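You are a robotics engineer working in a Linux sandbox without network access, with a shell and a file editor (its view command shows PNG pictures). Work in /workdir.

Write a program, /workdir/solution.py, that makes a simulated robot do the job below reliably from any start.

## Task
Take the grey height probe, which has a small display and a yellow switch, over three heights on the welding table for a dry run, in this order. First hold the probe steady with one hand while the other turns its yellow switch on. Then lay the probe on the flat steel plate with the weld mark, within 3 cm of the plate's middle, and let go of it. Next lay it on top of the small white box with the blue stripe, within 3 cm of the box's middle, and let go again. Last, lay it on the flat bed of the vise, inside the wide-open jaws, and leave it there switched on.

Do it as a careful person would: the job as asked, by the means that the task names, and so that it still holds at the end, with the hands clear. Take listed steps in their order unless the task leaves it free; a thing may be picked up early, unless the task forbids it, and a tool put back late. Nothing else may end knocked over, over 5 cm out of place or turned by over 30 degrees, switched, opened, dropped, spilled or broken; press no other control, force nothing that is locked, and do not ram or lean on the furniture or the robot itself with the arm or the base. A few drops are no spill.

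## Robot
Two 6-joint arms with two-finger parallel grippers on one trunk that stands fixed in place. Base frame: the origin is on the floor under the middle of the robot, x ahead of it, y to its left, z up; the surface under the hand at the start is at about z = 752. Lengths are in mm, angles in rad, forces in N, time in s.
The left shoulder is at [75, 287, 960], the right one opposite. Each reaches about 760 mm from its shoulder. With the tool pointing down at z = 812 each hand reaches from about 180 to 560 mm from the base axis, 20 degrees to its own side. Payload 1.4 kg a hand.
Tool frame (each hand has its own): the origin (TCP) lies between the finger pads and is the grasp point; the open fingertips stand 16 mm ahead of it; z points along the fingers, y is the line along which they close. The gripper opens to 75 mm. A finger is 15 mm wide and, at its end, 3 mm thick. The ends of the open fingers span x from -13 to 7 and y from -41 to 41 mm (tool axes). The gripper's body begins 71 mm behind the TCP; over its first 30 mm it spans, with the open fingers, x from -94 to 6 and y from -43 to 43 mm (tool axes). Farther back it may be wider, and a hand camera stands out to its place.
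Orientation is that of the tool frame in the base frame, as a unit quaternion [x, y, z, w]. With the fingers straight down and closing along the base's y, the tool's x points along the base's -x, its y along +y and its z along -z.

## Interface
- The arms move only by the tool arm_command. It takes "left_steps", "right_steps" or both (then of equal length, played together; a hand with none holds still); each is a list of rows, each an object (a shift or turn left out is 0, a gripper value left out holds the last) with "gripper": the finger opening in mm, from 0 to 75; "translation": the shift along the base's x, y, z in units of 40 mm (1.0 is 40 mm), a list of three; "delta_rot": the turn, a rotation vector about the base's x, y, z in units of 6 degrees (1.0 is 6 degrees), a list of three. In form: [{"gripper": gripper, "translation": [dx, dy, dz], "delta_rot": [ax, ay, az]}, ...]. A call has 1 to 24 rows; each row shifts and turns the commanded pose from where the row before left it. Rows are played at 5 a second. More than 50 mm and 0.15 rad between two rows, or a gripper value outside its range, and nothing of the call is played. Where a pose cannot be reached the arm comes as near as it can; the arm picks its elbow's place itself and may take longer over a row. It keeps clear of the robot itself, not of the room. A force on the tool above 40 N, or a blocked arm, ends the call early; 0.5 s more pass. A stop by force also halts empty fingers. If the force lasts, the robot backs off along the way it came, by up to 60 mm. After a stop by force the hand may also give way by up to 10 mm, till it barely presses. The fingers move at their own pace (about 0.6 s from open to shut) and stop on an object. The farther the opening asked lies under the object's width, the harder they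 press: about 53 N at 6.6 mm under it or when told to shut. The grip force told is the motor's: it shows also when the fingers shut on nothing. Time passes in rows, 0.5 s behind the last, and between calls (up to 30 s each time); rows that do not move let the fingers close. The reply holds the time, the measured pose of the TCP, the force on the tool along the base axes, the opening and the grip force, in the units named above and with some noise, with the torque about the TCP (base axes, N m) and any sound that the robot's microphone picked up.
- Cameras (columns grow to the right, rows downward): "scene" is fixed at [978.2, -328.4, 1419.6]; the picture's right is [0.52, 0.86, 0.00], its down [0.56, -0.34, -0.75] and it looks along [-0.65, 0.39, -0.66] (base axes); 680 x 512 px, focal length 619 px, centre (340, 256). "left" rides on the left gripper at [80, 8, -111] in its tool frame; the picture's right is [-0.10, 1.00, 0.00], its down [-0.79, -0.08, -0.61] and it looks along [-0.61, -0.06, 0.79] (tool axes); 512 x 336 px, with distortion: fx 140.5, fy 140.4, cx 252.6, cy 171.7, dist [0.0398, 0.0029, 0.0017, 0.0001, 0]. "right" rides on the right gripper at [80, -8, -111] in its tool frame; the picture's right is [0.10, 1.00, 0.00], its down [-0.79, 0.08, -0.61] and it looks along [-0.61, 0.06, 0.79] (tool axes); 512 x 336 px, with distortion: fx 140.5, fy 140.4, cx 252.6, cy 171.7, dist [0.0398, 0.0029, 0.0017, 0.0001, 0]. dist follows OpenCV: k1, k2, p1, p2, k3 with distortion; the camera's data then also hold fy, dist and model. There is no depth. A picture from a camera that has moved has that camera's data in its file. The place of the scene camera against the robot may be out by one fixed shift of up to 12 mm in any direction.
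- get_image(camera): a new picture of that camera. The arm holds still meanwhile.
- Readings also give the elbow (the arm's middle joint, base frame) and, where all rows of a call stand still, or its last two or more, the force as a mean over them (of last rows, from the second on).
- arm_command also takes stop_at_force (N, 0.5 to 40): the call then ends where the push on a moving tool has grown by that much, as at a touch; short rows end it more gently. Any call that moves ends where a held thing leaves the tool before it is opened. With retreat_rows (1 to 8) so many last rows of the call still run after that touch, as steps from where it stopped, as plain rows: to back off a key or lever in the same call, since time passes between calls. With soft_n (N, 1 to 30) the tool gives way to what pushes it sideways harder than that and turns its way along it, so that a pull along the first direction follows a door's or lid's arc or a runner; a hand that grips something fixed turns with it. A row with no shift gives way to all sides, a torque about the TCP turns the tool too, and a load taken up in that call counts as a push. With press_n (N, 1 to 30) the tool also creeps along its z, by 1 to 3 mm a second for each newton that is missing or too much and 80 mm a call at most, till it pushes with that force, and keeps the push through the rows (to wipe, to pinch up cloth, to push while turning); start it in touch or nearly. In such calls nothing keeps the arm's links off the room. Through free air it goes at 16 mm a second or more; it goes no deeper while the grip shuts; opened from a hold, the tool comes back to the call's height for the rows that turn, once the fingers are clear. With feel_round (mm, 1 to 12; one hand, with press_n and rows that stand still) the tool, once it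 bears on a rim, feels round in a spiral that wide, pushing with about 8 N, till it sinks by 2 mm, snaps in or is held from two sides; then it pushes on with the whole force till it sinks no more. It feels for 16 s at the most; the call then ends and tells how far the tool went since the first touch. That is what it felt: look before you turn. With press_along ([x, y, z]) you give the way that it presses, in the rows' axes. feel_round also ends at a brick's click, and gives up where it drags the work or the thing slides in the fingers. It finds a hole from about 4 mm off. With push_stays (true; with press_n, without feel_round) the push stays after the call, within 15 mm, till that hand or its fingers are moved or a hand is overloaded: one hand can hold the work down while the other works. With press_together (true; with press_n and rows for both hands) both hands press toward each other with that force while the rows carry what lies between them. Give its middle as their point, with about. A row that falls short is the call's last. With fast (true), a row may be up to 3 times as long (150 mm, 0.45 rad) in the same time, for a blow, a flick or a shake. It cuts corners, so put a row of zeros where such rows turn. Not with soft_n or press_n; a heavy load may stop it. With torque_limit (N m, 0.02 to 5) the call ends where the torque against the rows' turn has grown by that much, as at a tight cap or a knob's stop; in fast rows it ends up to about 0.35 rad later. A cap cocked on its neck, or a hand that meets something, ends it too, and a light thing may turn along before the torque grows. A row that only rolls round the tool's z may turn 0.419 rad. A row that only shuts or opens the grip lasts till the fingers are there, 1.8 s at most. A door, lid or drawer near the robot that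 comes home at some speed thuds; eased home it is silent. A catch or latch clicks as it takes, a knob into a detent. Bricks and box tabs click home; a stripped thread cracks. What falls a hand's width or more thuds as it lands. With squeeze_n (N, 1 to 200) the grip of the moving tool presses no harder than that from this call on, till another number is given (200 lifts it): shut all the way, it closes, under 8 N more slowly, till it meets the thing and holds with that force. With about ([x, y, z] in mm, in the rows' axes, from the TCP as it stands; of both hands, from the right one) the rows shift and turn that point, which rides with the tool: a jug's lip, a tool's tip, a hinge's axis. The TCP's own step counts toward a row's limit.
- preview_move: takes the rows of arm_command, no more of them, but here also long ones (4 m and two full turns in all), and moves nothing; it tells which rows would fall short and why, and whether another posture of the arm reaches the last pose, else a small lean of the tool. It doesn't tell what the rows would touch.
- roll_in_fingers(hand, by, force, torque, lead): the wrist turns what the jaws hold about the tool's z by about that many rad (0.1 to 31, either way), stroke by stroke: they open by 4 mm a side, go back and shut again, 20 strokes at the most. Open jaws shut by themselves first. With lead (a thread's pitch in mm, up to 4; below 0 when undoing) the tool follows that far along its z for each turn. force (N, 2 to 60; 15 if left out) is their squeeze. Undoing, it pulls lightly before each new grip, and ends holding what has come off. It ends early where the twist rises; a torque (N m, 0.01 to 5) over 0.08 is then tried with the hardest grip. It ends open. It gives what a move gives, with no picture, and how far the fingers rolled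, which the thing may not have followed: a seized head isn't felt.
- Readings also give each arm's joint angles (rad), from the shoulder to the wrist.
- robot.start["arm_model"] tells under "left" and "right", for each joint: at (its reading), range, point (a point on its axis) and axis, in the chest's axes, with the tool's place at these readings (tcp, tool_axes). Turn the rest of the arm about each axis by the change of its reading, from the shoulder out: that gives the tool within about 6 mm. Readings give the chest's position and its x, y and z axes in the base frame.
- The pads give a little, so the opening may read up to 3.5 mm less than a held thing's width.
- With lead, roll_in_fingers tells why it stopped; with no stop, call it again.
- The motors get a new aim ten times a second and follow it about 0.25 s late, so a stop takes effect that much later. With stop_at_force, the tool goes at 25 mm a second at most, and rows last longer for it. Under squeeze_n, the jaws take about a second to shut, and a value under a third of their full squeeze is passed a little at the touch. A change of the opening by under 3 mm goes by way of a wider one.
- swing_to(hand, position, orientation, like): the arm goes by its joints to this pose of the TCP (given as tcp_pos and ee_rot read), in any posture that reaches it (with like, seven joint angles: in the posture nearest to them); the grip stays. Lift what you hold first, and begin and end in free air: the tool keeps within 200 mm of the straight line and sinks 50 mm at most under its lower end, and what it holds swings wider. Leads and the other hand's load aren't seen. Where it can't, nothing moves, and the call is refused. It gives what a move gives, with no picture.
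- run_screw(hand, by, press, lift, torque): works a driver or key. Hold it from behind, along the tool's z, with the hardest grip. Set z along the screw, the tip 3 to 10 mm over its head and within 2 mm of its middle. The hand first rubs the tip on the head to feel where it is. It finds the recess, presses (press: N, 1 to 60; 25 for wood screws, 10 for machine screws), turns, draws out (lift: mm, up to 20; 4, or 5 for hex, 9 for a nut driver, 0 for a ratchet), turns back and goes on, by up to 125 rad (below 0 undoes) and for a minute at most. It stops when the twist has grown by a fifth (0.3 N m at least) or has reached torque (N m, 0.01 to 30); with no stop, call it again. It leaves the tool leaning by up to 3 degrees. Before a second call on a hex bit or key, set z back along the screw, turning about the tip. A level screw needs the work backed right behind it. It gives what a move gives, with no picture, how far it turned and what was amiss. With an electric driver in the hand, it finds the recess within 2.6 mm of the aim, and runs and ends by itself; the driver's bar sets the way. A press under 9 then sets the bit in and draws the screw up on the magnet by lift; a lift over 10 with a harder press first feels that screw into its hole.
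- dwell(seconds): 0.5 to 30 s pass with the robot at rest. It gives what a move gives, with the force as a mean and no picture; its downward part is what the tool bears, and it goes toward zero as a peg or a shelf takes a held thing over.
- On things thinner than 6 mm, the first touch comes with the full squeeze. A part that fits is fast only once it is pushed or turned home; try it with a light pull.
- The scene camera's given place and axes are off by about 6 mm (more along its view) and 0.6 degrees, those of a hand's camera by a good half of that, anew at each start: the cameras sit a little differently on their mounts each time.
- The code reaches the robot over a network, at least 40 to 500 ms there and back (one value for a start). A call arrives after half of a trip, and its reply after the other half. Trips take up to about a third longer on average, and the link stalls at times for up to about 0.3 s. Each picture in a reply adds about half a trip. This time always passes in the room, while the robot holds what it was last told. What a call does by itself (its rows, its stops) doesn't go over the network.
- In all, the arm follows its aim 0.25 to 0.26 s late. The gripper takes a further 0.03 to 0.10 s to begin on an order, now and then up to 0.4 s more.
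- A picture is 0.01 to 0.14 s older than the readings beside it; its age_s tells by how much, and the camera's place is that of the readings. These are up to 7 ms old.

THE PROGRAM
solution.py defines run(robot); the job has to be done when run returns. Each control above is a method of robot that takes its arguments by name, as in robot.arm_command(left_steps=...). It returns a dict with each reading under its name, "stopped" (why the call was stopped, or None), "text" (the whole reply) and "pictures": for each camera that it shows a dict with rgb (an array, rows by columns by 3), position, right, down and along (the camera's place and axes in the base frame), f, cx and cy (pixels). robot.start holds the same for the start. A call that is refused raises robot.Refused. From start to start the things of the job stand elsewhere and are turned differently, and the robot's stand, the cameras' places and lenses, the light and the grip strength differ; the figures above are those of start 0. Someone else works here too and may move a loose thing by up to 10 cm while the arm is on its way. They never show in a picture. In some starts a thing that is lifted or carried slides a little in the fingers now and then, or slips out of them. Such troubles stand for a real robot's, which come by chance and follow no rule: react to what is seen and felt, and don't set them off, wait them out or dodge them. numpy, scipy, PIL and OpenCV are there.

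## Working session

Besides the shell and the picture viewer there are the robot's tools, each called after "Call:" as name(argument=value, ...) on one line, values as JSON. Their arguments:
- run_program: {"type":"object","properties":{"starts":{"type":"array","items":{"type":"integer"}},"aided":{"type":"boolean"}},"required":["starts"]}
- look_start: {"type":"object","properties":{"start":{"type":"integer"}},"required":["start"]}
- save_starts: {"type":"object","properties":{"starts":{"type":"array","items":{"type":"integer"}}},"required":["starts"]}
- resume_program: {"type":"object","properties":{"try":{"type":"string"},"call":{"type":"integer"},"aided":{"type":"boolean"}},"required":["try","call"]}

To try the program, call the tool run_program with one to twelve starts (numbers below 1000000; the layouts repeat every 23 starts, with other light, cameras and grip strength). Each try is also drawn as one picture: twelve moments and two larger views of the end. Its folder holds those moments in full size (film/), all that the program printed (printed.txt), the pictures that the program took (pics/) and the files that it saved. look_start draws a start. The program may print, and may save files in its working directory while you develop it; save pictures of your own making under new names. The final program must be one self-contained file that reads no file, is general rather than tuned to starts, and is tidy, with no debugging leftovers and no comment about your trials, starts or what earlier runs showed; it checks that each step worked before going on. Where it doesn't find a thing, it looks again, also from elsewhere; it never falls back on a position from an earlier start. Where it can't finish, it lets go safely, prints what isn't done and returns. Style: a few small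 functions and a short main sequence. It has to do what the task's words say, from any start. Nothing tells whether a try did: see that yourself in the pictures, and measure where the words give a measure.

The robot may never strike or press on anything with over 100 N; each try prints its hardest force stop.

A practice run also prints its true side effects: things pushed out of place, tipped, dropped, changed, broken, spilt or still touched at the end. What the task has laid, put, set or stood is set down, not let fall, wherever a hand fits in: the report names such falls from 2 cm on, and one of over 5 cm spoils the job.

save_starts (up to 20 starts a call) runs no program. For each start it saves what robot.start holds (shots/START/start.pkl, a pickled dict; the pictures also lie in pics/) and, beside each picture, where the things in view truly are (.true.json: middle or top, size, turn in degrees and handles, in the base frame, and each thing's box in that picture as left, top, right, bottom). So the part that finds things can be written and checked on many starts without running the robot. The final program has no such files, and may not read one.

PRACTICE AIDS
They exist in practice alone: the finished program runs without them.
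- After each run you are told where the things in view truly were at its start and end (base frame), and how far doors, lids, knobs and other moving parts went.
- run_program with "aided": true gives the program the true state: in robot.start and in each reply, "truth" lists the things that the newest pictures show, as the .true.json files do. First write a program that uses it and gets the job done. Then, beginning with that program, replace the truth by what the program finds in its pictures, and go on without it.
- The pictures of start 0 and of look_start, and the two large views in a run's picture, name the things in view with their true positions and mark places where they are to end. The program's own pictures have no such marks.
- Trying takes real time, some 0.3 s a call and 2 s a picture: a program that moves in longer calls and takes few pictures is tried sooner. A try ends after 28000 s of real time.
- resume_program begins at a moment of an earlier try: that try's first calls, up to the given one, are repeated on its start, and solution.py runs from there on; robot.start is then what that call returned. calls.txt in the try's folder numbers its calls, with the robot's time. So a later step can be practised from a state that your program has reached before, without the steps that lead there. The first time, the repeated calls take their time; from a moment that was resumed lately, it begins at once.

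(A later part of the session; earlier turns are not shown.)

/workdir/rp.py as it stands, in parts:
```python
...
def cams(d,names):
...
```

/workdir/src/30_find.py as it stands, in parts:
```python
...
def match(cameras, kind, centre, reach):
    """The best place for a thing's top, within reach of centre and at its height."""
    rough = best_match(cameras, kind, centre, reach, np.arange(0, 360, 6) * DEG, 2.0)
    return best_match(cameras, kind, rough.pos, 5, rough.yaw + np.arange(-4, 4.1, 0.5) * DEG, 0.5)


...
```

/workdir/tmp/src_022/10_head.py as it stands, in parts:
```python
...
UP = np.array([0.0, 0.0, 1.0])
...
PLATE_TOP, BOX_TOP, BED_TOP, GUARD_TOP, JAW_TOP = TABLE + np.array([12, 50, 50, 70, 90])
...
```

```bash
cd /workdir && OMP_NUM_THREADS=1 timeout 560 python3 chk.py 027
```

```text
027_start128  031:table 637,132 | 092:table 485,102 | 145:table 484,103 ON | 203:plate off 5 ON | [box moved 63] | 250:table 355,-237 ON | [box moved 64] | 302:end 660,-9 ON
027_start129  031:table 545,186 | 092:table 478,64 | 147:table 479,64 ON | 203:plate off 3 ON | 227:? | 254:box off 4 ON | 306:end 602,-20 ON
027_start130  030:table 600,184 | 089:table 403,224 | 141:table 404,224 ON | 195:table 321,19 ON | 208:table 321,19 ON | 216:table 321,19 ON | 224:table 321,19 ON | 275:plate off 1 ON | 323:box off 4 ON | 372:end 745,-2 ON
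027_start131  032:table 382,88 | 093:table 480,168 | 149:table 482,168 ON | 180:table 450,144 ON | 210:table 455,145 ON | 263:plate off 0 ON | 284:? | 311:box off 2 ON | 362:end 559,-53 ON
027_start132  032:table 516,-38 | 091:table 405,-1 | [plate moved 73] | 149:table 405,1 ON | 204:plate off 2 ON | 251:box off 1 ON | 298:end 655,-196 ON
027_start133  034:table 607,276 | 091:table 484,118 | 142:table 484,118 ON | 196:plate off 1 ON | 246:box off 2 ON | 298:end 621,45 ON
027_start134  030:table 568,152 | 066:table 558,155 | 128:table 371,-77 | 180:table 371,-77 ON | 239:plate off 1 ON | 287:box off 1 ON | 342:table 646,31 ON | 354:end 666,27 ON
027_start135  030:table 697,180 | 089:table 365,141 | 142:table 365,142 ON | 196:plate off 2 ON | 242:box off 1 ON | 289:end 654,-50 ON
```

```bash
cd /workdir && for d in runs/027*; do echo "== $d"; ls $d; cat $d/printed.txt | head -20; done; cat sheet.py; cat rp.py | head -60
```

```text
== runs/027_start128
calls.txt
film
film.png
pics
printed.txt
solution.py
== runs/027_start129
calls.txt
film
film.png
pics
printed.txt
solution.py
== runs/027_start130
calls.txt
film
film.png
pics
printed.txt
solution.py
== runs/027_start131
calls.txt
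film
film.png
pics
printed.txt
solution.py
== runs/027_start132
calls.txt
film
film.png
pics
printed.txt
solution.py
== runs/027_start133
calls.txt
film
film.png
pics
printed.txt
solution.py
== runs/027_start134
calls.txt
film
film.png
pics
printed.txt
solution.py
== runs/027_start135
calls.txt
film
film.png
pics
printed.txt
solution.py
import sys,cv2,glob,numpy as np
I=[]
for a in sys.argv[1:]:
    if '_' in a: d=a; continue
    f=glob.glob(f'/workdir/runs/{d}/pics/{a[:3]}_{a[3:]}*.png')[0]; im=cv2.resize(cv2.imread(f),(400,300),interpolation=cv2.INTER_AREA)
    cv2.putText(im,d.split('start')[1]+' '+a,(5,18),0,.6,(0,255,255),2); I.append(im)
I+=[0*I[0]]*(-len(I)%4)
cv2.imwrite('/workdir/tmp/m.png',np.vstack([np.hstack(I[k:k+4]) for k in range(0,len(I),4)]))
"""replay perception on an unaided run's pictures"""
import sys,glob,json,os
exec(''.join(open(f).read() for f in sorted(glob.glob('/workdir/src/[0-9]*.py'))))
np.set_printoptions(precision=1,suppress=True,linewidth=200)
CORNER=np.array([23,20.])
def cam_of(f): return Camera(dict(rgb=cv2.imread(f)[...,::-1],**json.load(open(f[:-3]+'json'))))
def cams(d,names):
    out=[]
    c=cam_of(f'/workdir/runs/{d}/pics/001_scene.png'); sf=fit_grid(c,spot_holes(c,WORK_AREA,600),c.pos,CORNER,2*DEG,24)[0]
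    for a in names:
        c=cam_of(glob.glob(f'/workdir/runs/{d}/pics/{a[:3]}_{a[3:]}*.png')[0])
        if a[3]=='s': c.move(sf,c.pos); spots=spot_holes(c,WORK_AREA,600)
        else:
            tip=c.pos+c.axes[:,2]*137; f=fit_grid(c,spot_holes(c,tip,350),tip,CORNER,9*DEG,15)
            if f: c.move(f[0],tip)
            print(a,'fit',None if f is None else (f[0][:3],f[0][3:]/DEG),'tip',tip+(f[0][:3] if f else 0)); spots=spot_holes(c,tip,350)
        for h in spots[np.hypot(*wrap(spots[:,:2]-CORNER,PITCH).T)<3.5]: c.mark(h+lattice((-4,4),(-4,4),(0,0)),HOLE)
        out.append(c)
    return out
def cell_with(**T):
    c=Cell.__new__(Cell); c.things={k:Thing(np.array(v[:3],float),v[3]*DEG,1) for k,v in T.items()}; return c
if __name__=='__main__':
    C=cams('023_start104',['115s','109l','113r']); cams('023_start104',['123r','097r'])
    c=cell_with(plate=(336,-18,PLATE_TOP,-6),box=(311,-174,BOX_TOP,135),vise=(645,-13,BED_TOP,90))
    for top in KINDS['probe'].tops: print(match(C,'probe',np.r_[456,97,top],45))
    print(c.locate('probe',C,np.array([456,97.,782]),45),c.things.get('probe')); print(c.locate('probe',C),c.things['probe'])
    C=cams('023_start111',['113s','107l','111r']); cams('023_start111',['119r','135r'])
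    c=cell_with(plate=(370,122,PLATE_TOP,-80),box=(369,-248,BOX_TOP,8),vise=(645,31,BED_TOP,90))
    for top in KINDS['probe'].tops: print(match(C,'probe',np.r_[358,-64,top],45))
    print(c.locate('probe',C,np.array([358,-64.,782]),45),c.things.get('probe')); print(c.locate('probe',C),c.things['probe'])
```

```bash
cd /workdir && ls runs/027_start128/pics/*.png | sed 's/.*\///' | tr '\n' ' '; echo; ls runs/027_start130/pics/*.png | sed 's/.*\///' | tr '\n' ' '; echo;  ls runs/027_start131/pics/*.png | sed 's/.*\///' | tr '\n' ' '; echo;  ls runs/027_start134/pics/*.png | sed 's/.*\///' | tr '\n' ' '; echo; python3 sheet.py 027_start128 203s 250s 302s
```

```text
000_left.png 000_right.png 000_scene.png 001_scene.png 004_left.png 006_left.png 009_left.png 011_left.png 014_left.png 018_right.png 021_right.png 024_right.png 026_right.png 029_right.png 031_scene.png 032_scene.png 038_scene.png 039_left.png 054_left.png 086_left.png 089_right.png 092_scene.png 097_scene.png 098_right.png 108_scene.png 109_left.png 115_left.png 139_left.png 142_right.png 145_scene.png 146_scene.png 151_scene.png 152_left.png 165_scene.png 166_left.png 168_scene.png 169_left.png 198_left.png 201_right.png 203_scene.png 208_scene.png 209_right.png 219_scene.png 220_right.png 222_scene.png 223_right.png 245_left.png 248_right.png 250_scene.png 254_scene.png 255_left.png 268_left.png 297_left.png 300_right.png 302_scene.png 303_scene.png 
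000_left.png 000_right.png 000_scene.png 001_scene.png 003_left.png 006_left.png 009_left.png 011_left.png 014_left.png 018_right.png 020_right.png 023_right.png 025_right.png 028_right.png 030_scene.png 031_scene.png 037_scene.png 038_left.png 053_left.png 083_left.png 087_right.png 089_scene.png 095_scene.png 096_right.png 106_scene.png 107_left.png 113_left.png 135_left.png 138_right.png 141_scene.png 142_scene.png 145_scene.png 146_left.png 157_scene.png 158_left.png 160_scene.png 161_left.png 190_left.png 193_right.png 195_scene.png 199_left.png 204_right.png 208_scene.png 211_left.png 214_right.png 216_scene.png 219_left.png 222_right.png 224_scene.png 228_scene.png 229_left.png 239_scene.png 240_left.png 242_scene.png 243_left.png 270_left.png 273_right.png 275_scene.png 279_scene.png 280_right.png 292_scene.png 293_right.png 295_scene.png 296_right.png 318_left.png 321_right.png 323_scene.png 327_scene.png 328_right.png 341_right.png 367_left.png 370_right.png 372_scene.png 373_scene.png 
000_left.png 000_right.png 000_scene.png 001_scene.png 003_left.png 006_left.png 009_left.png 011_left.png 014_left.png 018_right.png 021_right.png 024_right.png 026_right.png 029_right.png 032_scene.png 033_scene.png 039_scene.png 040_left.png 052_left.png 086_left.png 090_right.png 093_scene.png 099_scene.png 100_right.png 113_scene.png 114_left.png 120_left.png 143_left.png 147_right.png 149_scene.png 150_scene.png 154_scene.png 155_left.png 174_left.png 178_right.png 180_scene.png 185_scene.png 186_left.png 205_left.png 208_right.png 210_scene.png 214_scene.png 215_left.png 225_scene.png 226_left.png 228_scene.png 229_left.png 257_left.png 261_right.png 263_scene.png 267_scene.png 268_right.png 278_scene.png 279_right.png 281_right.png 284_scene.png 285_right.png 306_left.png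 309_right.png 311_scene.png 314_scene.png 315_right.png 326_right.png 356_left.png 360_right.png 362_scene.png 363_scene.png 
000_left.png 000_right.png 000_scene.png 001_scene.png 003_left.png 006_left.png 009_left.png 011_left.png 014_left.png 018_right.png 020_right.png 023_right.png 025_right.png 028_right.png 030_scene.png 031_scene.png 037_scene.png 038_left.png 059_left.png 063_right.png 066_scene.png 067_scene.png 072_scene.png 073_left.png 075_left.png 090_left.png 121_left.png 125_right.png 128_scene.png 132_scene.png 133_right.png 145_scene.png 146_left.png 152_left.png 174_left.png 178_right.png 180_scene.png 181_scene.png 186_scene.png 187_left.png 199_scene.png 200_left.png 202_scene.png 203_left.png 205_scene.png 206_left.png 233_left.png 236_right.png 239_scene.png 244_scene.png 245_right.png 257_scene.png 258_right.png 260_scene.png 261_right.png 282_left.png 285_right.png 287_scene.png 292_scene.png 293_left.png 305_left.png 307_left.png 337_left.png 340_right.png 342_scene.png 346_left.png 351_right.png 354_scene.png 355_scene.png 
```

View /workdir/tmp/chk.png

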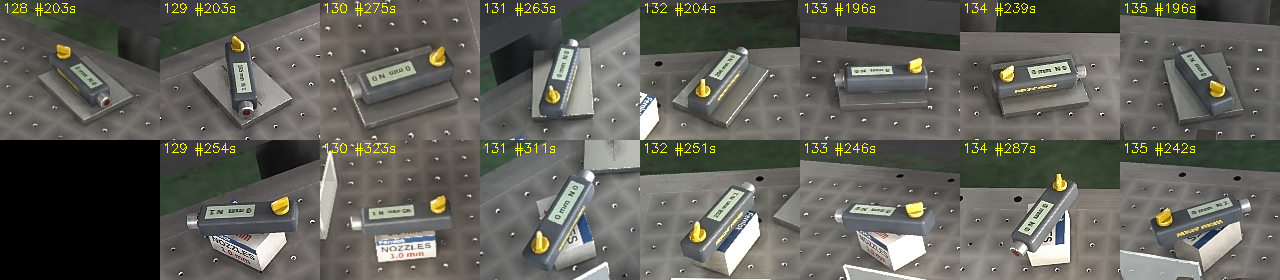

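```bash
cd /workdir && cat solution.py
```

```text
"""Switch the height probe on, then lay it on the plate, on the box and in the vise.

Lengths are in mm and angles in rad. Every picture is registered on the table's
hole grid, which also tells where each hand truly is. A hand's stance is
(x, y, z, yaw, tilt): its fingers close along a level line and lean toward yaw.
"""
import itertools
from collections import namedtuple

import cv2
import numpy as np
from scipy.optimize import least_squares
from scipy.spatial.transform import Rotation

DEG = np.pi / 180
UP = np.array([0.0, 0.0, 1.0])
TABLE, PITCH = 752.0, 50.0
PLATE_TOP, BOX_TOP, BED_TOP, GUARD_TOP, JAW_TOP = TABLE + np.array([12, 50, 50, 70, 90])
PROBE_HEIGHT, PROBE_WIDTH = 30.0, 40.0
KNOB_AT, BLADE_HEIGHT, KNOB_TRAVEL = -55.5, 18.0, 60 * DEG
PLACES, LOOSE = ["plate", "box", "vise"], ["plate", "box"]
WORK_AREA = np.array([480.0, -30.0, 0.0])
ROBOT_BODY = [(925 * UP, 0.0, 130, 420), (870 * UP, 0.0, 175, 420)]  # blocks: middle of the top, yaw, half length and width

Thing = namedtuple("Thing", "pos yaw score")


class Trouble(Exception):
    """A step could not be done."""


# ---------------------------------------------------------------- geometry

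def turn(vector):
    return Rotation.from_rotvec(vector.reshape(-1, 3)).as_matrix().reshape(vector.shape + (3,))


def heading(yaw):
    return np.stack([np.cos(yaw), np.sin(yaw), np.zeros_like(yaw)], -1)


def wrap(value, period=2 * np.pi):
    return (value + period / 2) % period - period / 2


def pose(position, rotation):
    frame = np.zeros(rotation.shape[:-2] + (4, 4))
    frame[..., :3, :3], frame[..., :3, 3], frame[..., 3, 3] = rotation, position, 1
    return frame


def tool_pose(stance):
    ahead, side, tilt = heading(stance[..., 3]), heading(stance[..., 3] + np.pi / 2), stance[..., 4:]
    along = np.sin(tilt) * ahead - np.cos(tilt) * UP
    return pose(stance[..., :3], np.stack([np.cross(side, along), side, along], -1))


def stance_of(frame):
    yaw = np.arctan2(-frame[0, 1], frame[1, 1])
    return np.r_[frame[:3, 3], yaw, np.arctan2(frame[:3, 2] @ heading(yaw), -frame[2, 2])]


def carried(frame, points):
    """Points given in a frame, in the base frame."""
    return points @ np.swapaxes(frame[..., :3, :3], -1, -2) + frame[..., None, :3, 3]


def gap(new, old):
    """The shift and the rotation vector that lead from one pose to another."""
    spin = new[..., :3, :3] @ np.swapaxes(old[..., :3, :3], -1, -2)
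    vector = Rotation.from_matrix(spin.reshape(-1, 3, 3)).as_rotvec().reshape(spin.shape[:-1])
    return np.concatenate([new[..., :3, 3] - old[..., :3, 3], vector], -1)


# ---------------------------------------------------------------- cameras

HIDDEN, SEEN, HOLE = range(3)


class Camera:
    """One picture with the pose and lens it was taken with."""

    def __init__(self, picture):
        self.rgb = np.ascontiguousarray(picture["rgb"])
        self.marks = np.full(self.rgb.shape[:2], SEEN, np.uint8)
        self.pos = np.array(picture["position"], float)
        self.axes = Rotation.from_matrix(np.array([picture[k] for k in ("right", "down", "along")]).T).as_matrix()
        self.focal = np.array([picture["f"], picture.get("fy", picture["f"])])
        self.centre = np.array([picture["cx"], picture["cy"]]) - 0.5
        self.dist = np.array(picture.get("dist", np.zeros(5)), float)

    def move(self, change, pivot):
        """Shift the camera by change[:3] and turn it about the pivot by change[3:]."""
        spin = turn(change[3:])
        self.pos, self.axes = pivot + change[:3] + spin @ (self.pos - pivot), spin @ self.axes

    def project(self, points):
        local = (points - self.pos) @ self.axes
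        x, y = np.moveaxis(np.clip(local[..., :2] / np.maximum(local[..., 2:], 1e-6), -4, 4), -1, 0)
        k1, k2, p1, p2, _ = self.dist
        r2 = x * x + y * y
        gain = 1 + k1 * r2 + k2 * r2 * r2 + 2 * p1 * y + 2 * p2 * x
        return np.stack([x * gain + p2 * r2, y * gain + p1 * r2], -1) * self.focal + self.centre

    def mark(self, corners, label):
        """Label the part of the picture that this convex body covers."""
        if np.all((corners - self.pos) @ self.axes[:, 2] > 0):
            cv2.fillConvexPoly(self.marks, cv2.convexHull(self.project(corners).round().astype(np.int32)), label)

    def from_above(self, centre, half, step):
        """The picture laid onto the level plane through centre (rows along x), and its marks."""
        line = np.arange(-half, half + 1) * step
        points = np.stack(np.broadcast_arrays(line[:, None], line[None], 0.0), -1) + centre
        where = self.project(points).astype(np.float32)
        return (cv2.remap(self.rgb, where, None, cv2.INTER_LINEAR, borderMode=cv2.BORDER_REPLICATE),
                cv2.remap(self.marks, where, None, cv2.INTER_NEAREST))


def spot_holes(camera, centre, radius, step=1.25):
    """Table points that look like holes: small spots of contrast in an even ring."""
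    half = int(radius / step)
    rgb, valid = camera.from_above(np.r_[centre[:2], TABLE], half, step)
    grey = cv2.cvtColor(rgb, cv2.COLOR_RGB2GRAY)
    light = np.log(grey + np.float32(25))
    contrast = np.abs(light - np.log(cv2.medianBlur(grey, 13) + np.float32(25)))
    spot = cv2.GaussianBlur(contrast, (0, 0), 2.6 / step)
    ring = (np.abs(np.hypot(*np.mgrid[-12:13, -12:13]) * step - 12) < 3).astype(np.float32)
    busy, mean, square = (cv2.filter2D(image, -1, ring / ring.sum()) for image in (contrast, light, light * light))
    even = (spot > np.maximum(0.025, 4 * busy)) & (spot * spot > 1.3 * (square - mean * mean))
    found = even & (spot == cv2.dilate(spot, np.ones((17, 17)))) & (cv2.erode(valid, np.ones((7, 7))) > 0)
    return np.c_[(np.argwhere(found) - half) * step + centre[:2], np.full(found.sum(), TABLE)]


def fit_grid(camera, spots, pivot, corner, angle, height):
    """The camera move that puts the spots on the grid through corner, and its covariance; or None."""
    def on_table(change):
        spin = turn(change[..., 3:])
        eye = (pivot + change[..., :3] + spin @ (camera.pos - pivot))[..., None, :]
        rays = (spots - camera.pos) @ np.swapaxes(spin, -1, -2)
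        return eye[..., :2] - rays[..., :2] / rays[..., 2:] * (eye[..., 2:] - TABLE) - corner

    tries = np.array(list(itertools.product([0], [0], np.linspace(-height, height, 7), *[np.linspace(-angle, angle, 11)] * 3)))
    waves = np.exp(-2j * np.pi / PITCH * on_table(tries)).sum(1)
    best = np.abs(waves).sum(1).argmax()
    change = np.r_[np.angle(waves[best]) * PITCH / (2 * np.pi), tries[best, 2:]]
    for limit in (8, 5, 3.5):
        nodes = np.round(on_table(change) / PITCH) * PITCH
        good = np.hypot(*(on_table(change) - nodes).T) < limit
        if good.sum() < 10 + 0.1 * len(spots):
            return None
        fit = least_squares(lambda x: (on_table(x) - nodes)[good].ravel(), change, loss="soft_l1", x_scale=[1] * 3 + [0.01] * 3)
        change = fit.x
    return np.r_[wrap(change[:2], PITCH), change[2:]], np.linalg.pinv(fit.jac.T @ fit.jac)


# ---------------------------------------------------------------- finding things

class Sheet:
    """A picture seen from above in a thing's own axes (u ahead, v to its left), for all shifts at once."""

    def __init__(self, camera, centre, reach, size, step):
        self.camera, self.centre, self.step = camera, centre, step
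        self.shifts = int(reach / step)
        self.half = self.shifts + int(size / step) + 2
        self.planes = {}

    def cues(self, height, yaw):
        """Maps of brightness, colours and edges on the level plane this far above the centre."""
        if height not in self.planes:
            rgb, marks = self.camera.from_above(self.centre + height * UP, self.half, self.step)
            red, green, blue = cv2.split(np.log(cv2.GaussianBlur(rgb.astype(np.float32), (0, 0), 1 / self.step) + 12))
            self.planes[height] = cv2.merge([(red + green + blue) / 3, red - green, green - blue, marks.astype(np.float32)])
        spin = cv2.getRotationMatrix2D((self.half, self.half), -yaw / DEG, 1)
        light, red, yellow, marks = cv2.split(cv2.warpAffine(self.planes[height], spin, (2 * self.half + 1,) * 2))
        du, dv = (1 - 0.02 / (0.02 + np.abs(slope)) for slope in np.gradient(light, self.step))
        return dict(light=light, red=red, yellow=yellow, across=du - dv / 2, along=dv - du / 2, rough=du + dv,
                    valid=marks > SEEN - 0.01, hole=np.maximum(marks - SEEN, 0))

    def means(self, height, yaw):
        """A function that gives the mean of a cue over a rectangle (nan where that is mostly hidden)."""
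        cues = self.cues(height, yaw)
        sums = {"valid": cv2.integral(cues["valid"].astype(np.uint8))}

        def total(name, u0, u1, v0, v1):
            if name not in sums:
                sums[name] = cv2.integral(cues[name] * cues["valid"])
            first = self.half - self.shifts + np.round(np.array([u0, u1, v0, v1]) / self.step).astype(int) + [0, 1, 0, 1]
            a, b, c, d = (slice(k, k + 2 * self.shifts + 1) for k in first)
            return sums[name][b, d] - sums[name][a, d] - sums[name][b, c] + sums[name][a, c]

        def mean(name, u0, u1, v0, v1):
            count = total("valid", u0, u1, v0, v1)
            enough = count * self.step ** 2 > 0.25 * (u1 - u0) * (v1 - v0)
            return total(name, u0, u1, v0, v1) / np.where(enough, count, np.nan)
        return mean


def evidence(value, full):
    """A cue as a vote from -1 to 1; what is hidden does not vote."""
    return np.nan_to_num(np.tanh(value / full))


def agreement(votes, other_votes):
    """High only where both kinds of cue are there."""
    return np.sqrt(np.maximum(np.mean(votes, 0), 0) * np.maximum(np.mean(other_votes, 0), 0))


def rate_probe(sheet, yaw):
    """A pale display on a dark top, and a yellow knob behind it."""
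    top, knob = sheet.means(0, yaw), sheet.means(6, yaw)
    rims = [top("light", -17, 46, 7, 10) - top("light", -17, 46, 12, 15),
            top("light", -17, 46, -10, -7) - top("light", -17, 46, -15, -12),
            top("light", -17.5, -14.5, -9, 9) - top("light", -22.5, -19.5, -9, 9),
            top("light", 43.5, 46.5, -9, 9) - top("light", 48.5, 51.5, -9, 9)]
    yellow = knob("yellow", KNOB_AT - 8, KNOB_AT + 8, -8, 8) - top("yellow", -34, -24, -14, 14)
    return agreement([evidence(rim, 0.7) for rim in rims], [evidence(yellow, 0.5)])


def rate_plate(sheet, yaw):
    """A smooth rectangle without holes and with a weld line down its middle."""
    top = sheet.means(0, yaw)
    lines = [top("along", -66, 66, v - 2, v + 2) for v in (-50, 50)] + [top("along", -52, 52, -2, 2)]
    lines += [top("across", u - 2, u + 2, -46, 46) for u in (-70, 70)]
    rough = np.fmax(top("rough", -62, 62, 22, 42), top("rough", -62, 62, -42, -22))
    return sum(evidence(line, 0.25) for line in lines) / 5 - evidence(rough, 2) - evidence(top("hole", -64, 64, -44, 44), 0.06)


def rate_box(sheet, yaw):
    """A white label with a blue stripe along one side and a red line of text."""
    top = sheet.means(0, yaw)

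    def blue(*area):
        return -top("yellow", *area) - top("red", *area)
    stripe = [blue(0, 44, 18, 29) - blue(0, 44, 3, 14), blue(-44, 0, 18, 29) - blue(-44, 0, 3, 14),
              blue(36, 44, 18, 29) - blue(46, 54, 18, 29), blue(0, 44, 24, 29) - blue(0, 44, 31, 36),
              top("light", -42, 42, -29, -24) - top("light", 0, 44, 18, 29)]
    text = top("red", -26, 26, -22, -11) - np.fmax(top("red", -26, 26, -3, 10), top("red", -26, 26, -29, -25))
    return agreement([evidence(cue, 0.4) for cue in stripe], [evidence(text, 0.08)])


def rate_vise(sheet, yaw):
    """The edges of two jaws on a dark body without holes, and a screw behind; u runs toward the fixed jaw."""
    bed, screw, top = (sheet.means(height, yaw) for height in (0, 19, JAW_TOP - BED_TOP))
    lines = [top("across", u - 2, u + 2, -40, 40) for u in (74, 48.5, -51.5, -74, -138.5, -160.5)]
    lines += [plane("along", *span, v - 2, v + 2) for v in (-43.5, 43.5)
              for plane, span in ((top, (51, 72)), (bed, (-45, 45)), (top, (-72, -53)), (top, (-159, -140)))]
    dark = np.fmax(bed("light", -160, 70, 60, 110), bed("light", -160, 70, -110, -60)) - top("light", -160, 70, -35, 35)
    thread = [screw("rough", *span, -8, 8) - np.fmax(screw("rough", *span, 14, 30), screw("rough", *span, -30, -14))
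              for span in ((-215, -180), (-136, -120))]
    rough = np.fmax(bed("rough", -35, 35, -35, 35), top("rough", -125, -82, -25, 25))
    score = np.mean([evidence(cue, 0.3) for cue in lines + 2 * [dark, *thread]], 0) - evidence(rough, 5)
    square = 0.9 + 0.1 * np.cos(4 * yaw)  # a vise is likelier to be bolted square to the table
    return square * (score - evidence(bed("hole", -156, 70, -38, 38), 0.06))


def rate_guard(sheet, yaw):
    """A bright straight edge on top of a pale upright panel."""
    top, panel = sheet.means(0, yaw), sheet.means(-30, yaw)

    def ridge(u0, u1):
        return top("light", u0, u1, -2, 2) - np.fmax(top("light", u0, u1, 4, 8), top("light", u0, u1, -8, -4))
    edge = [ridge(-62, -22), ridge(-20, 20), ridge(22, 62)]
    pale = [panel("light", *inside, -2, 2) - panel("light", *outside, -2, 2)
            for inside, outside in (((-60, -30), (-90, -72)), ((30, 60), (72, 90)))]
    return agreement([evidence(cue, 0.2) for cue in edge], [evidence(cue, 0.4) for cue in pale])


# How each thing is rated, how far it extends from its middle, the heights its top can have, and the least score that counts.
Kind = namedtuple("Kind", "rate size tops least")
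KINDS = {"probe": Kind(rate_probe, 70, PROBE_HEIGHT + np.array([TABLE, PLATE_TOP, BOX_TOP]), 0.65),
         "plate": Kind(rate_plate, 90, [PLATE_TOP], 0.78), "box": Kind(rate_box, 66, [BOX_TOP], 0.73),
         "vise": Kind(rate_vise, 218, [BED_TOP], 0.55), "guard": Kind(rate_guard, 92, [GUARD_TOP], 0.6)}
SEEN_TWICE = 0.95  # a score that the probe reaches only where several pictures agree


def best_match(cameras, kind, centre, reach, yaws, step):
    """The shift and yaw that the three most telling pictures rate highest."""
    sheets = [Sheet(camera, centre, reach, KINDS[kind].size, step) for camera in cameras]
    best = Thing(centre, 0.0, -1.0)
    for yaw in yaws:
        scores = np.sort([np.maximum(KINDS[kind].rate(sheet, yaw), 0) for sheet in sheets], axis=0)
        score = np.linalg.norm(scores[-3:], axis=0)
        if score.max() > best.score:
            u, v = (np.array(np.unravel_index(score.argmax(), score.shape)) - sheets[0].shifts) * step
            best = Thing(centre + u * heading(yaw) + v * heading(yaw + np.pi / 2), wrap(yaw), score.max())
    return best


def match(cameras, kind, centre, reach):
    """The best place for a thing's top, within reach of centre and at its height."""
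    rough = best_match(cameras, kind, centre, reach, np.arange(0, 360, 6) * DEG, 2.0)
    return best_match(cameras, kind, rough.pos, 5, rough.yaw + np.arange(-4, 4.1, 0.5) * DEG, 0.5)


def shows_holes(cameras, thing):
< truncated lines 296-665 >
...range(-135, -59, 15) if place == "switch" else range(0, 360, 45))])
        spots = spots[cell.holes[cell.cells(probe_points(spots))].all(-1)]
        spots[:, 4] = cell.crowding(probe_points(spots) + 2 * UP, 35, ["probe"])
        spots[:, 4] += switching_cost(cell, spots) if place == "switch" else np.hypot(spots[:, 0] - 400, spots[:, 1]) / 100
        return spots[np.argsort(spots[:, 4])[:60]]
    thing = cell.things[place]
    if place == "vise":
        inward = heading(thing.yaw + np.pi / 2) * -np.sign(heading(thing.yaw + np.pi / 2)[0])
        choices = [(shift * inward, yaw, (shift / 8) ** 2) for shift in (0, 8, 16, 22, 28) for yaw in (-np.pi / 2, np.pi / 2)]
    else:
        choices = [(0, yaw, 2 * np.sin(yaw) ** 2) for yaw in np.arange(0, 360, 15) * DEG]
    spots = np.array([(*thing.pos + shift + PROBE_HEIGHT * UP, thing.yaw + yaw, cost) for shift, yaw, cost in choices])
    spots[:, 4] += cell.crowding(probe_points(spots) + 2 * UP, 25, ["probe", place])
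    return spots


def putting_costs(cell, places):
    """The spots of the first place and, by arm, spot and grip, what it costs to put the probe there and go on."""
    spots = spots_on(cell, places[0])
    here = grip_costs(cell, spots)
    total = here + spots[:, 4:]
    if places[1:]:
        onward = (here + putting_costs(cell, places[1:])[1].min(1, initial=np.inf)[:, None]).min((0, 2))
        total += np.minimum(onward - onward.min(initial=np.inf), HOPELESS / 2)[:, None]
    return spots, total


def plan_move(cell, places):
    """The arm, grip and spot for taking the probe to the first place that best suit the places after it."""
    spots, costs = putting_costs(cell, places)
    if not len(spots):
        raise Trouble("no patch of the table was seen to be bare")
    total = grip_costs(cell, cell.probe()[None])[:, 0] + costs.min(1)
    hand, choice = np.unravel_index(total.argmin(), total.shape)
    return Plan(total.min(), cell.arms[hand], GRIPS[choice], spots[costs[hand, :, choice].argmin()])


def ways(start, end):
    """Ways from one stance to another: up, by a corner that may be drawn back, and over."""
    choices = itertools.product(range(0, 190, 15), ((0.5, 0), *itertools.product((0, 0.5, 1), (70, 140))), (True, False))
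    for rise, (share, back), steep in choices:
        corners = np.array([start, start + share * (end - start), end])
        corners[1, :3] -= back * heading(corners[1, 3])
        corners[1, 2] = min(start[2], end[2]) + rise
        corners[:, 2] = np.maximum(corners[:, 2], max(LOWEST_WAY, corners[1, 2] * steep))
        yield rise / 2, corners


def route(cell, arm, goal, height):
    """The corners of the clearest low way to a goal that comes down to it from at least this height."""
    start, end = arm.unwound(np.array([arm.stance, goal]))
    load = np.zeros((0, 3))
    if arm.holds():
        load = carried(np.linalg.inv(tool_pose(grip_stance(np.zeros(5), arm.hold))), probe_points(np.zeros(5)))
    rated = []
    for cost, corners in ways(start, raised(end, height)):
        path = np.vstack([start, *(between(a, b, 12) for a, b in itertools.pairwise([start, *corners, raised(end, 10)]))])
        points = carried(tool_pose(path), np.vstack([load, hand_points(arm.opening)]))
        crowding = cell.crowding(points, 25, ["probe"] * arm.holds())
        if arm.holds():  # a probe that slips should not fall onto anything tall
            cost += 3 * np.sum(cell.crowding(points[:, :len(load)] * [1, 1, 0] + (BED_TOP + 11) * UP, 10, ["probe"]) > 5)
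        if crowding.max() < HOPELESS + crowding[[0, -1]].max():
            rated.append((cost + crowding.sum() + 0.3 * len(path), path[1:], corners))
    best = (np.inf, None)
    for cost, path, corners in sorted(rated, key=lambda way: way[0]):
        if cost < best[0]:
            strains = strain(arm, path, 0.02) / 10
            if strains.max() < HOPELESS and cost + strains.sum() < best[0]:
                best = cost + strains.sum(), corners
    if best[1] is None:
        raise Trouble("no clear way was found")
    return best[1]


# ---------------------------------------------------------------- steps

# Stances of the left hand, mirrored for the right: out of the way, and looking the table over.
PARKED = (290, 380, 950, 0.3, 0.2)
VIEWS = ((410, 160, 945, -0.2, 0.4), (560, 120, 930, -0.3, 0.55), (420, 130, 930, -1.4, 0.7),
         (330, 200, 930, -1.2, -0.2), (420, 230, 930, 0.8, 0.1))


def travel(cell, arm, goal, height=0.0):
    """Go to a stance at least this high above a goal."""
    corners = route(cell, arm, goal, height)
    arm.lag = np.zeros(6)
    if not arm.follow(np.vstack([between(a, b) for a, b in itertools.pairwise([arm.stance, *corners])])):
        raise Trouble("the hand was stopped on its way or lost its load")


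def go_to(cell, arm, left_stance):
    side = np.sign(arm.base[1])
    stance = np.array(left_stance) * [1, side, 1, side, 1]
    if arm.stance[2] < JAW_TOP + 80:
        travel(cell, arm, stance)
    elif not np.allclose(arm.stance, stance, atol=20) and not arm.follow(between(arm.stance, stance)):
        raise Trouble("the hand was stopped on its way")


def tour(cell, views):
    """For each view, the pictures of both hands and one of the fixed camera with the hands out of its way."""
    pictures = []
    for arm in cell.arms:
        for view in views:
            go_to(cell, arm, view)
            pictures.append(cell.look(arm))
        go_to(cell, arm, PARKED)
    scene = cell.overview()
    return [[scene, *pictures[k::len(views)]] for k in range(len(views))]


def find_things(cell):
    """Look the table over from all views, which also shows the errors of both arms."""
    cell.overview()
    groups = tour(cell, VIEWS)
    for kind in (*PLACES, "probe"):
        if not any(cell.locate(kind, cameras) for cameras in groups):
            raise Trouble(f"the {kind} was not found")
    cell.find_guard(list(dict.fromkeys(itertools.chain(*groups))))


def take_stock(cell):
    """Clear the hands and see where the loose things lie now, from further views till a strayed probe shows in two pictures."""
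    clear_hands(cell)
    uncovered = [kind for kind in LOOSE if cell.support(cell.probe()) not in KINDS[kind].tops]
    expected, earlier = cell.things["probe"], []
    for view in VIEWS:
        cameras = tour(cell, [view])[0]
        cell.keep_track(cameras, uncovered)
        if cell.locate("probe", cameras, expected.pos, 25) and np.linalg.norm(cell.things["probe"].pos - expected.pos) < 20:
            return
        if cell.locate("probe", cameras + earlier) and cell.things["probe"].score > SEEN_TWICE:
            return
        earlier += cameras[1:]
    if cell.things["probe"] is expected:
        raise Trouble("the probe was not found")


def check_probe(cell, arm):
    """Insist that the probe shows where it was, unless such a miss has already proved to be a false alarm."""
    probe, cameras = cell.things["probe"], [cell.overview(), cell.look(arm)]
    glimpse = best_match(cameras, "probe", probe.pos, 5, probe.yaw + np.array([-3, 0, 3]) * DEG, 0.5)
    if glimpse.score < 0.4 and np.linalg.norm(probe.pos - cell.missed) > 6:
        cell.missed = probe.pos
        raise Trouble("the probe is not where it was")


def take_hold(cell, arm, grip):
    """Come down over the probe and shut the fingers on it."""
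    arm.grip(OPEN)
    travel(cell, arm, grip_stance(cell.probe(), grip), 60)
    check_probe(cell, arm)
    if not arm.glide(grip_stance(cell.probe(), grip)):
        raise Trouble("the fingers did not get round the probe")
    arm.grip(0)
    if abs(arm.opening - PROBE_WIDTH + 1) > 4:
        raise Trouble("the grip missed the probe")
    miss = arm.miss()[:3]
    arm.hold = grip + [0, 0, miss @ heading(arm.stance[3]), miss[2]]


def let_go(arm, opening=OPEN):
    """Open the fingers and raise them, as far as the arm reaches."""
    arm.grip(opening)
    arm.hold = None
    above = raised(arm.stance, [50, 35, 20, 0])
    arm.glide(above[np.argmax(strain(arm, above, 0.02) < HOPELESS)], within=5)


def set_down(cell, arm, spot, lowest=-9):
    """Sink in short steps till something bears the probe, ease off and let go."""
    stance = grip_stance(spot, arm.hold)
    arm.glide(raised(stance, 28), within=3)
    heights, lifts = [np.inf, np.inf], [0.0]
    for aim in range(24, lowest - 40, -4):
        if heights[-1] < lowest or not (arm.holds() and arm.follow(raised(stance, aim)[None])):
            break
        heights.append(arm.true_pose()[2, 3] - stance[2])
        lifts.append(arm.lift)
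        # The joints' friction also holds the hand up, so an early stop has to push back harder.
        if heights[-3] - heights[-1] < 3 and np.mean(lifts[-2:]) > (3 if heights[-1] < 8 else 6):
            arm.follow(raised(stance, aim + 6)[None])
            cell.things["probe"] = Thing(spot[:3], spot[3], 0)
            return let_go(arm)
    raise Trouble("the probe could not be set down")


def look_ahead(cell, arm, place, stance):
    """Stop beside a loose place, where the load does not hide it, and see where it lies now."""
    aside = np.r_[85 * heading(stance[3] + np.pi / 2), 0, 0]
    stops = np.array([raised(stance + side * aside, height) for side in (1, -1) for height in (25, 60, 95)])
    costs = stance_cost(cell, arm, stops) + stops[:, 2] / 5 + np.hypot(*(stops - arm.stance)[:, :2].T) / 20
    for _ in range(3):
        stop = stops[costs.argmin()]
        travel(cell, arm, stop, 10)
        if place in cell.keep_track([cell.overview(), cell.look(arm)]):
            return
        costs += 1000 / (1 + np.linalg.norm(stops - stop, axis=1))  # the next look is from elsewhere
    raise Trouble(f"the {place} is out of sight")


def bring_over(cell, arm, place, spot):
    """Take the probe to above its spot, which goes along with a loose place that is moved; gives the spot."""
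    if place not in LOOSE:
        travel(cell, arm, grip_stance(spot, arm.hold), 35)
        cell.look(arm)
        return spot
    look_ahead(cell, arm, place, grip_stance(spot, arm.hold))
    for _ in range(3):
        spot = np.r_[cell.things[place].pos[:2], spot[2:]]
        travel(cell, arm, grip_stance(spot, arm.hold), 35)
        cell.keep_track([cell.overview(), cell.look(arm)])
        if np.hypot(*(cell.things[place].pos[:2] - spot[:2])) < 1:
            return spot
    raise Trouble(f"the {place} does not stay in place")


def carry(cell, place, plan):
    """Pick the probe up, lay it on its spot and see where it lies."""
    cost, arm, grip, spot = plan
    if cost > 2 * HOPELESS:
        raise Trouble(f"no hand can take the probe to the {place}")
    take_hold(cell, arm, grip)
    if not arm.glide(raised(arm.stance, 35), step=20, within=6):
        raise Trouble("the probe could not be lifted or slipped out")
    set_down(cell, arm, bring_over(cell, arm, place, spot))
    take_stock(cell)


def move_probe(cell, places):
    """Take the probe to the first place, by way of the bare table if no grip suits both ends."""
    plan = plan_move(cell, places)
    if plan.cost > HOPELESS:
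        detour = plan_move(cell, ["table", *places])
        if detour.cost + HOPELESS / 2 < plan.cost:
            carry(cell, "table", detour)
            plan = plan_move(cell, places)
    carry(cell, places[0], plan)


def pinch_switch(cell, arm):
    """Shut the fingertips on the switch's blade; gives the probe's spot, at the height that the hand found to fit."""
    arm.grip(25)
    travel(cell, arm, knob_stance(cell.probe(), 0), 35)
    check_probe(cell, arm)
    spot = cell.probe()
    arm.glide(knob_stance(spot, 0), step=8)
    cell.look(arm)
    for _ in range(3):
        if not arm.glide(knob_stance(spot, 0), within=1.5):
            break
        arm.grip(0)
        if 2 < arm.opening < 10:
            return spot
        spot[2] += 4 if arm.opening > 2 else -4  # caught on the round foot, or shut above the blade
        arm.grip(25)
    raise Trouble("the fingers did not get hold of the switch")


def switch_on(cell):
    """Lay the probe where both hands reach it; the right one holds it while the left turns the switch."""
    if shows_reading(cell.overview(), cell.things["probe"]):
        return
    if cell.support(cell.probe()) > TABLE or switching_cost(cell, cell.probe()) > 4:
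        move_probe(cell, ["switch", *PLACES])
    take_hold(cell, cell.right, STEADYING_GRIP)
    spot = pinch_switch(cell, cell.left)
    cell.left.sounds.clear()
    cell.left.follow(knob_stance(spot, np.linspace(0, KNOB_TRAVEL + 4 * DEG, 13)[1:]))
    take_stock(cell)
    if not shows_reading(cell.overview(), cell.things["probe"]) and not any("click" in sound for sound in cell.left.sounds):
        raise Trouble("the switch did not take")


def lay_on(cell, place):
    move_probe(cell, PLACES[PLACES.index(place):])
    off = cell.things["probe"].pos - cell.things[place].pos
    if np.hypot(*off[:2]) > (38 if place == "vise" else 23) or abs(off[2] - PROBE_HEIGHT) > 7:
        raise Trouble(f"the probe does not lie in the middle of the {place}")


def check_display(cell):
    """Insist on a reading in the fixed camera's picture, or else in one from the hands' views."""
    further = (camera for view in VIEWS for camera in tour(cell, [view])[0])
    if not any(shows_reading(camera, cell.things["probe"]) for camera in itertools.chain([cell.overview()], further)):
        raise Trouble("the probe's display shows no reading")


def clear_hands(cell):
    """Put the probe back if a hand has it, and take both hands out of the way."""
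    for arm in cell.arms:
        if arm.holds() and np.linalg.norm((arm.stance - grip_stance(cell.probe(), arm.hold))[:3] / [25, 25, 8]) > 1:
            travel(cell, arm, grip_stance(cell.probe(), arm.hold), 35)
            set_down(cell, arm, cell.probe(), lowest=-60)
        elif arm.stance[2] < JAW_TOP or arm.holds():
            let_go(arm, OPEN if arm.opening > 30 else 25)
        arm.hold = None
        go_to(cell, arm, PARKED)


def persist(cell, step, *arguments):
    """Do a step; after a mishap clear the hands, look again and start it anew. False if it cannot be done."""
    for attempt in range(8):
        try:
            if attempt and "probe" in cell.things:
                take_stock(cell)
            step(cell, *arguments)
            return True
        except (Trouble, cell.robot.Refused) as trouble:
            reason = trouble
            for arm in cell.arms:
                arm.mishaps = np.vstack([arm.mishaps, arm.stance])
    print(f"Gave up: {reason}.")
    return False


def run(robot):
    cell = Cell(robot)
    steps = [("find the things", find_things), ("switch the probe on", switch_on)]
    steps += [(f"lay the probe on the {place}", lay_on, place) for place in PLACES]
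    steps += [("leave it switched on", check_display)]
    while steps and persist(cell, *steps[0][1:]):
        steps.pop(0)
    persist(cell, clear_hands)
    if steps:
        print("Not done: " + ", ".join(step[0] for step in steps) + ".")
```

View /workdir/tmp/m.png

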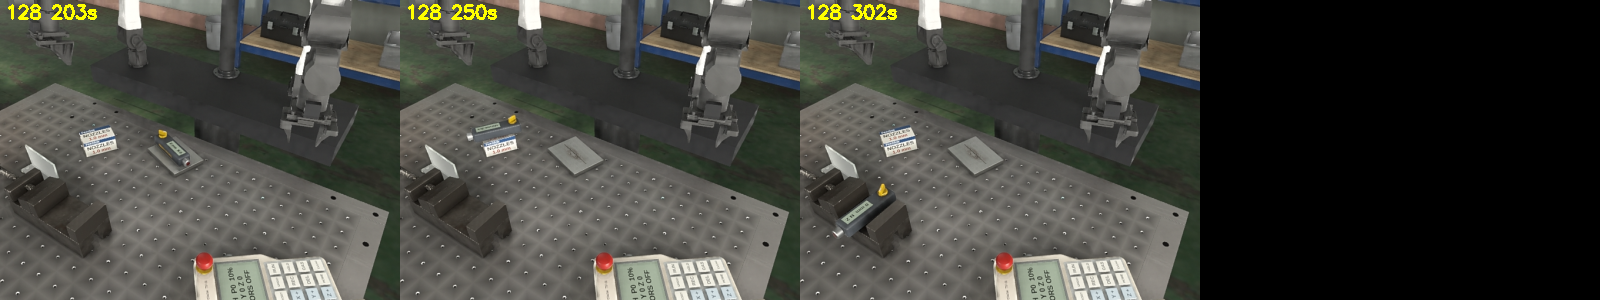

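View /workdir/runs/027_start128/pics/250_scene.png

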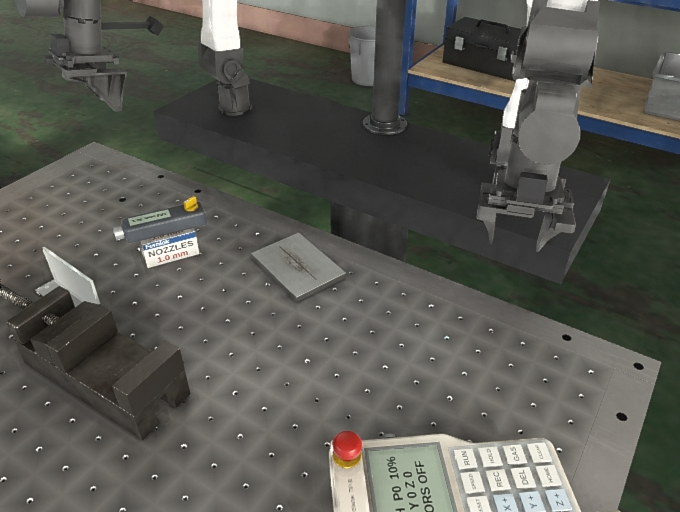

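```bash
cd /workdir && cat > tmp/q.py <<'E'
import sys; sys.path.insert(0,'/workdir')
from rp import *
a,b=cams('027_start128',['203s','250s'])
B=match([a],'box',np.r_[400,-200,BOX_TOP],150); P=match([b],'probe',B.pos+30*UP,40); print(B,P,np.hypot(*(B.pos-P.pos)[:2]))
E
OMP_NUM_THREADS=1 python3 tmp/q.py; python3 sheet.py 027_start130 141s 145s 146l 157s 158l 160s 161l 190l 195s 224s 239s 275s
```

```text
Thing(pos=array([ 398.2, -177.1,  802. ]), yaw=np.float64(2.5918139392115798), score=np.float64(0.8099957418575935)) Thing(pos=array([ 403.3, -179.5,  832. ]), yaw=np.float64(-0.5846852994181004), score=np.float64(0.8206193828752669)) 5.629894462406433
```

View /workdir/tmp/m.png

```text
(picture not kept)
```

```bash
cd /workdir && sed -n 140,196p runs/027_start130/calls.txt | cut -c1-220
```

```text
140 298.3 s arm_command
141 299.1 s arm_command
142 300.0 s arm_command
143 300.8 s arm_command
144 301.7 s arm_command
145 302.5 s arm_command
146 303.4 s arm_command
147 304.2 s arm_command
148 305.1 s arm_command
149 305.9 s arm_command
150 306.8 s arm_command
151 307.6 s arm_command
152 308.4 s arm_command
153 309.9 s arm_command
154 310.7 s arm_command
155 311.6 s arm_command
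156 312.5 s arm_command
157 313.3 s arm_command
158 314.6 s arm_command
159 315.4 s arm_command
160 316.3 s arm_command
161 317.1 s arm_command
162 318.0 s arm_command
163 324.1 s arm_command
164 326.7 s arm_command
165 330.2 s arm_command
166 330.3 s get_image
167 334.2 s arm_command
168 337.9 s arm_command
169 338.0 s get_image
170 342.1 s arm_command
171 342.3 s get_image
172 377.8 s arm_command
173 379.4 s arm_command
174 379.6 s get_image
175 385.4 s arm_command
176 387.0 s arm_command
177 392.4 s arm_command
178 394.1 s arm_command
179 394.2 s get_image
180 400.1 s arm_command
181 401.7 s arm_command
182 401.9 s get_image
183 436.8 s arm_command
184 437.0 s get_image
185 442.2 s arm_command
186 447.1 s arm_command
187 447.3 s get_image
188 452.5 s arm_command
189 452.6 s get_image
190 486.1 s arm_command
191 486.2 s get_image
192 490.1 s arm_command
193 493.8 s arm_command
194 494.1 s get_image
195 498.1 s arm_command
196 498.2 s get_image
```

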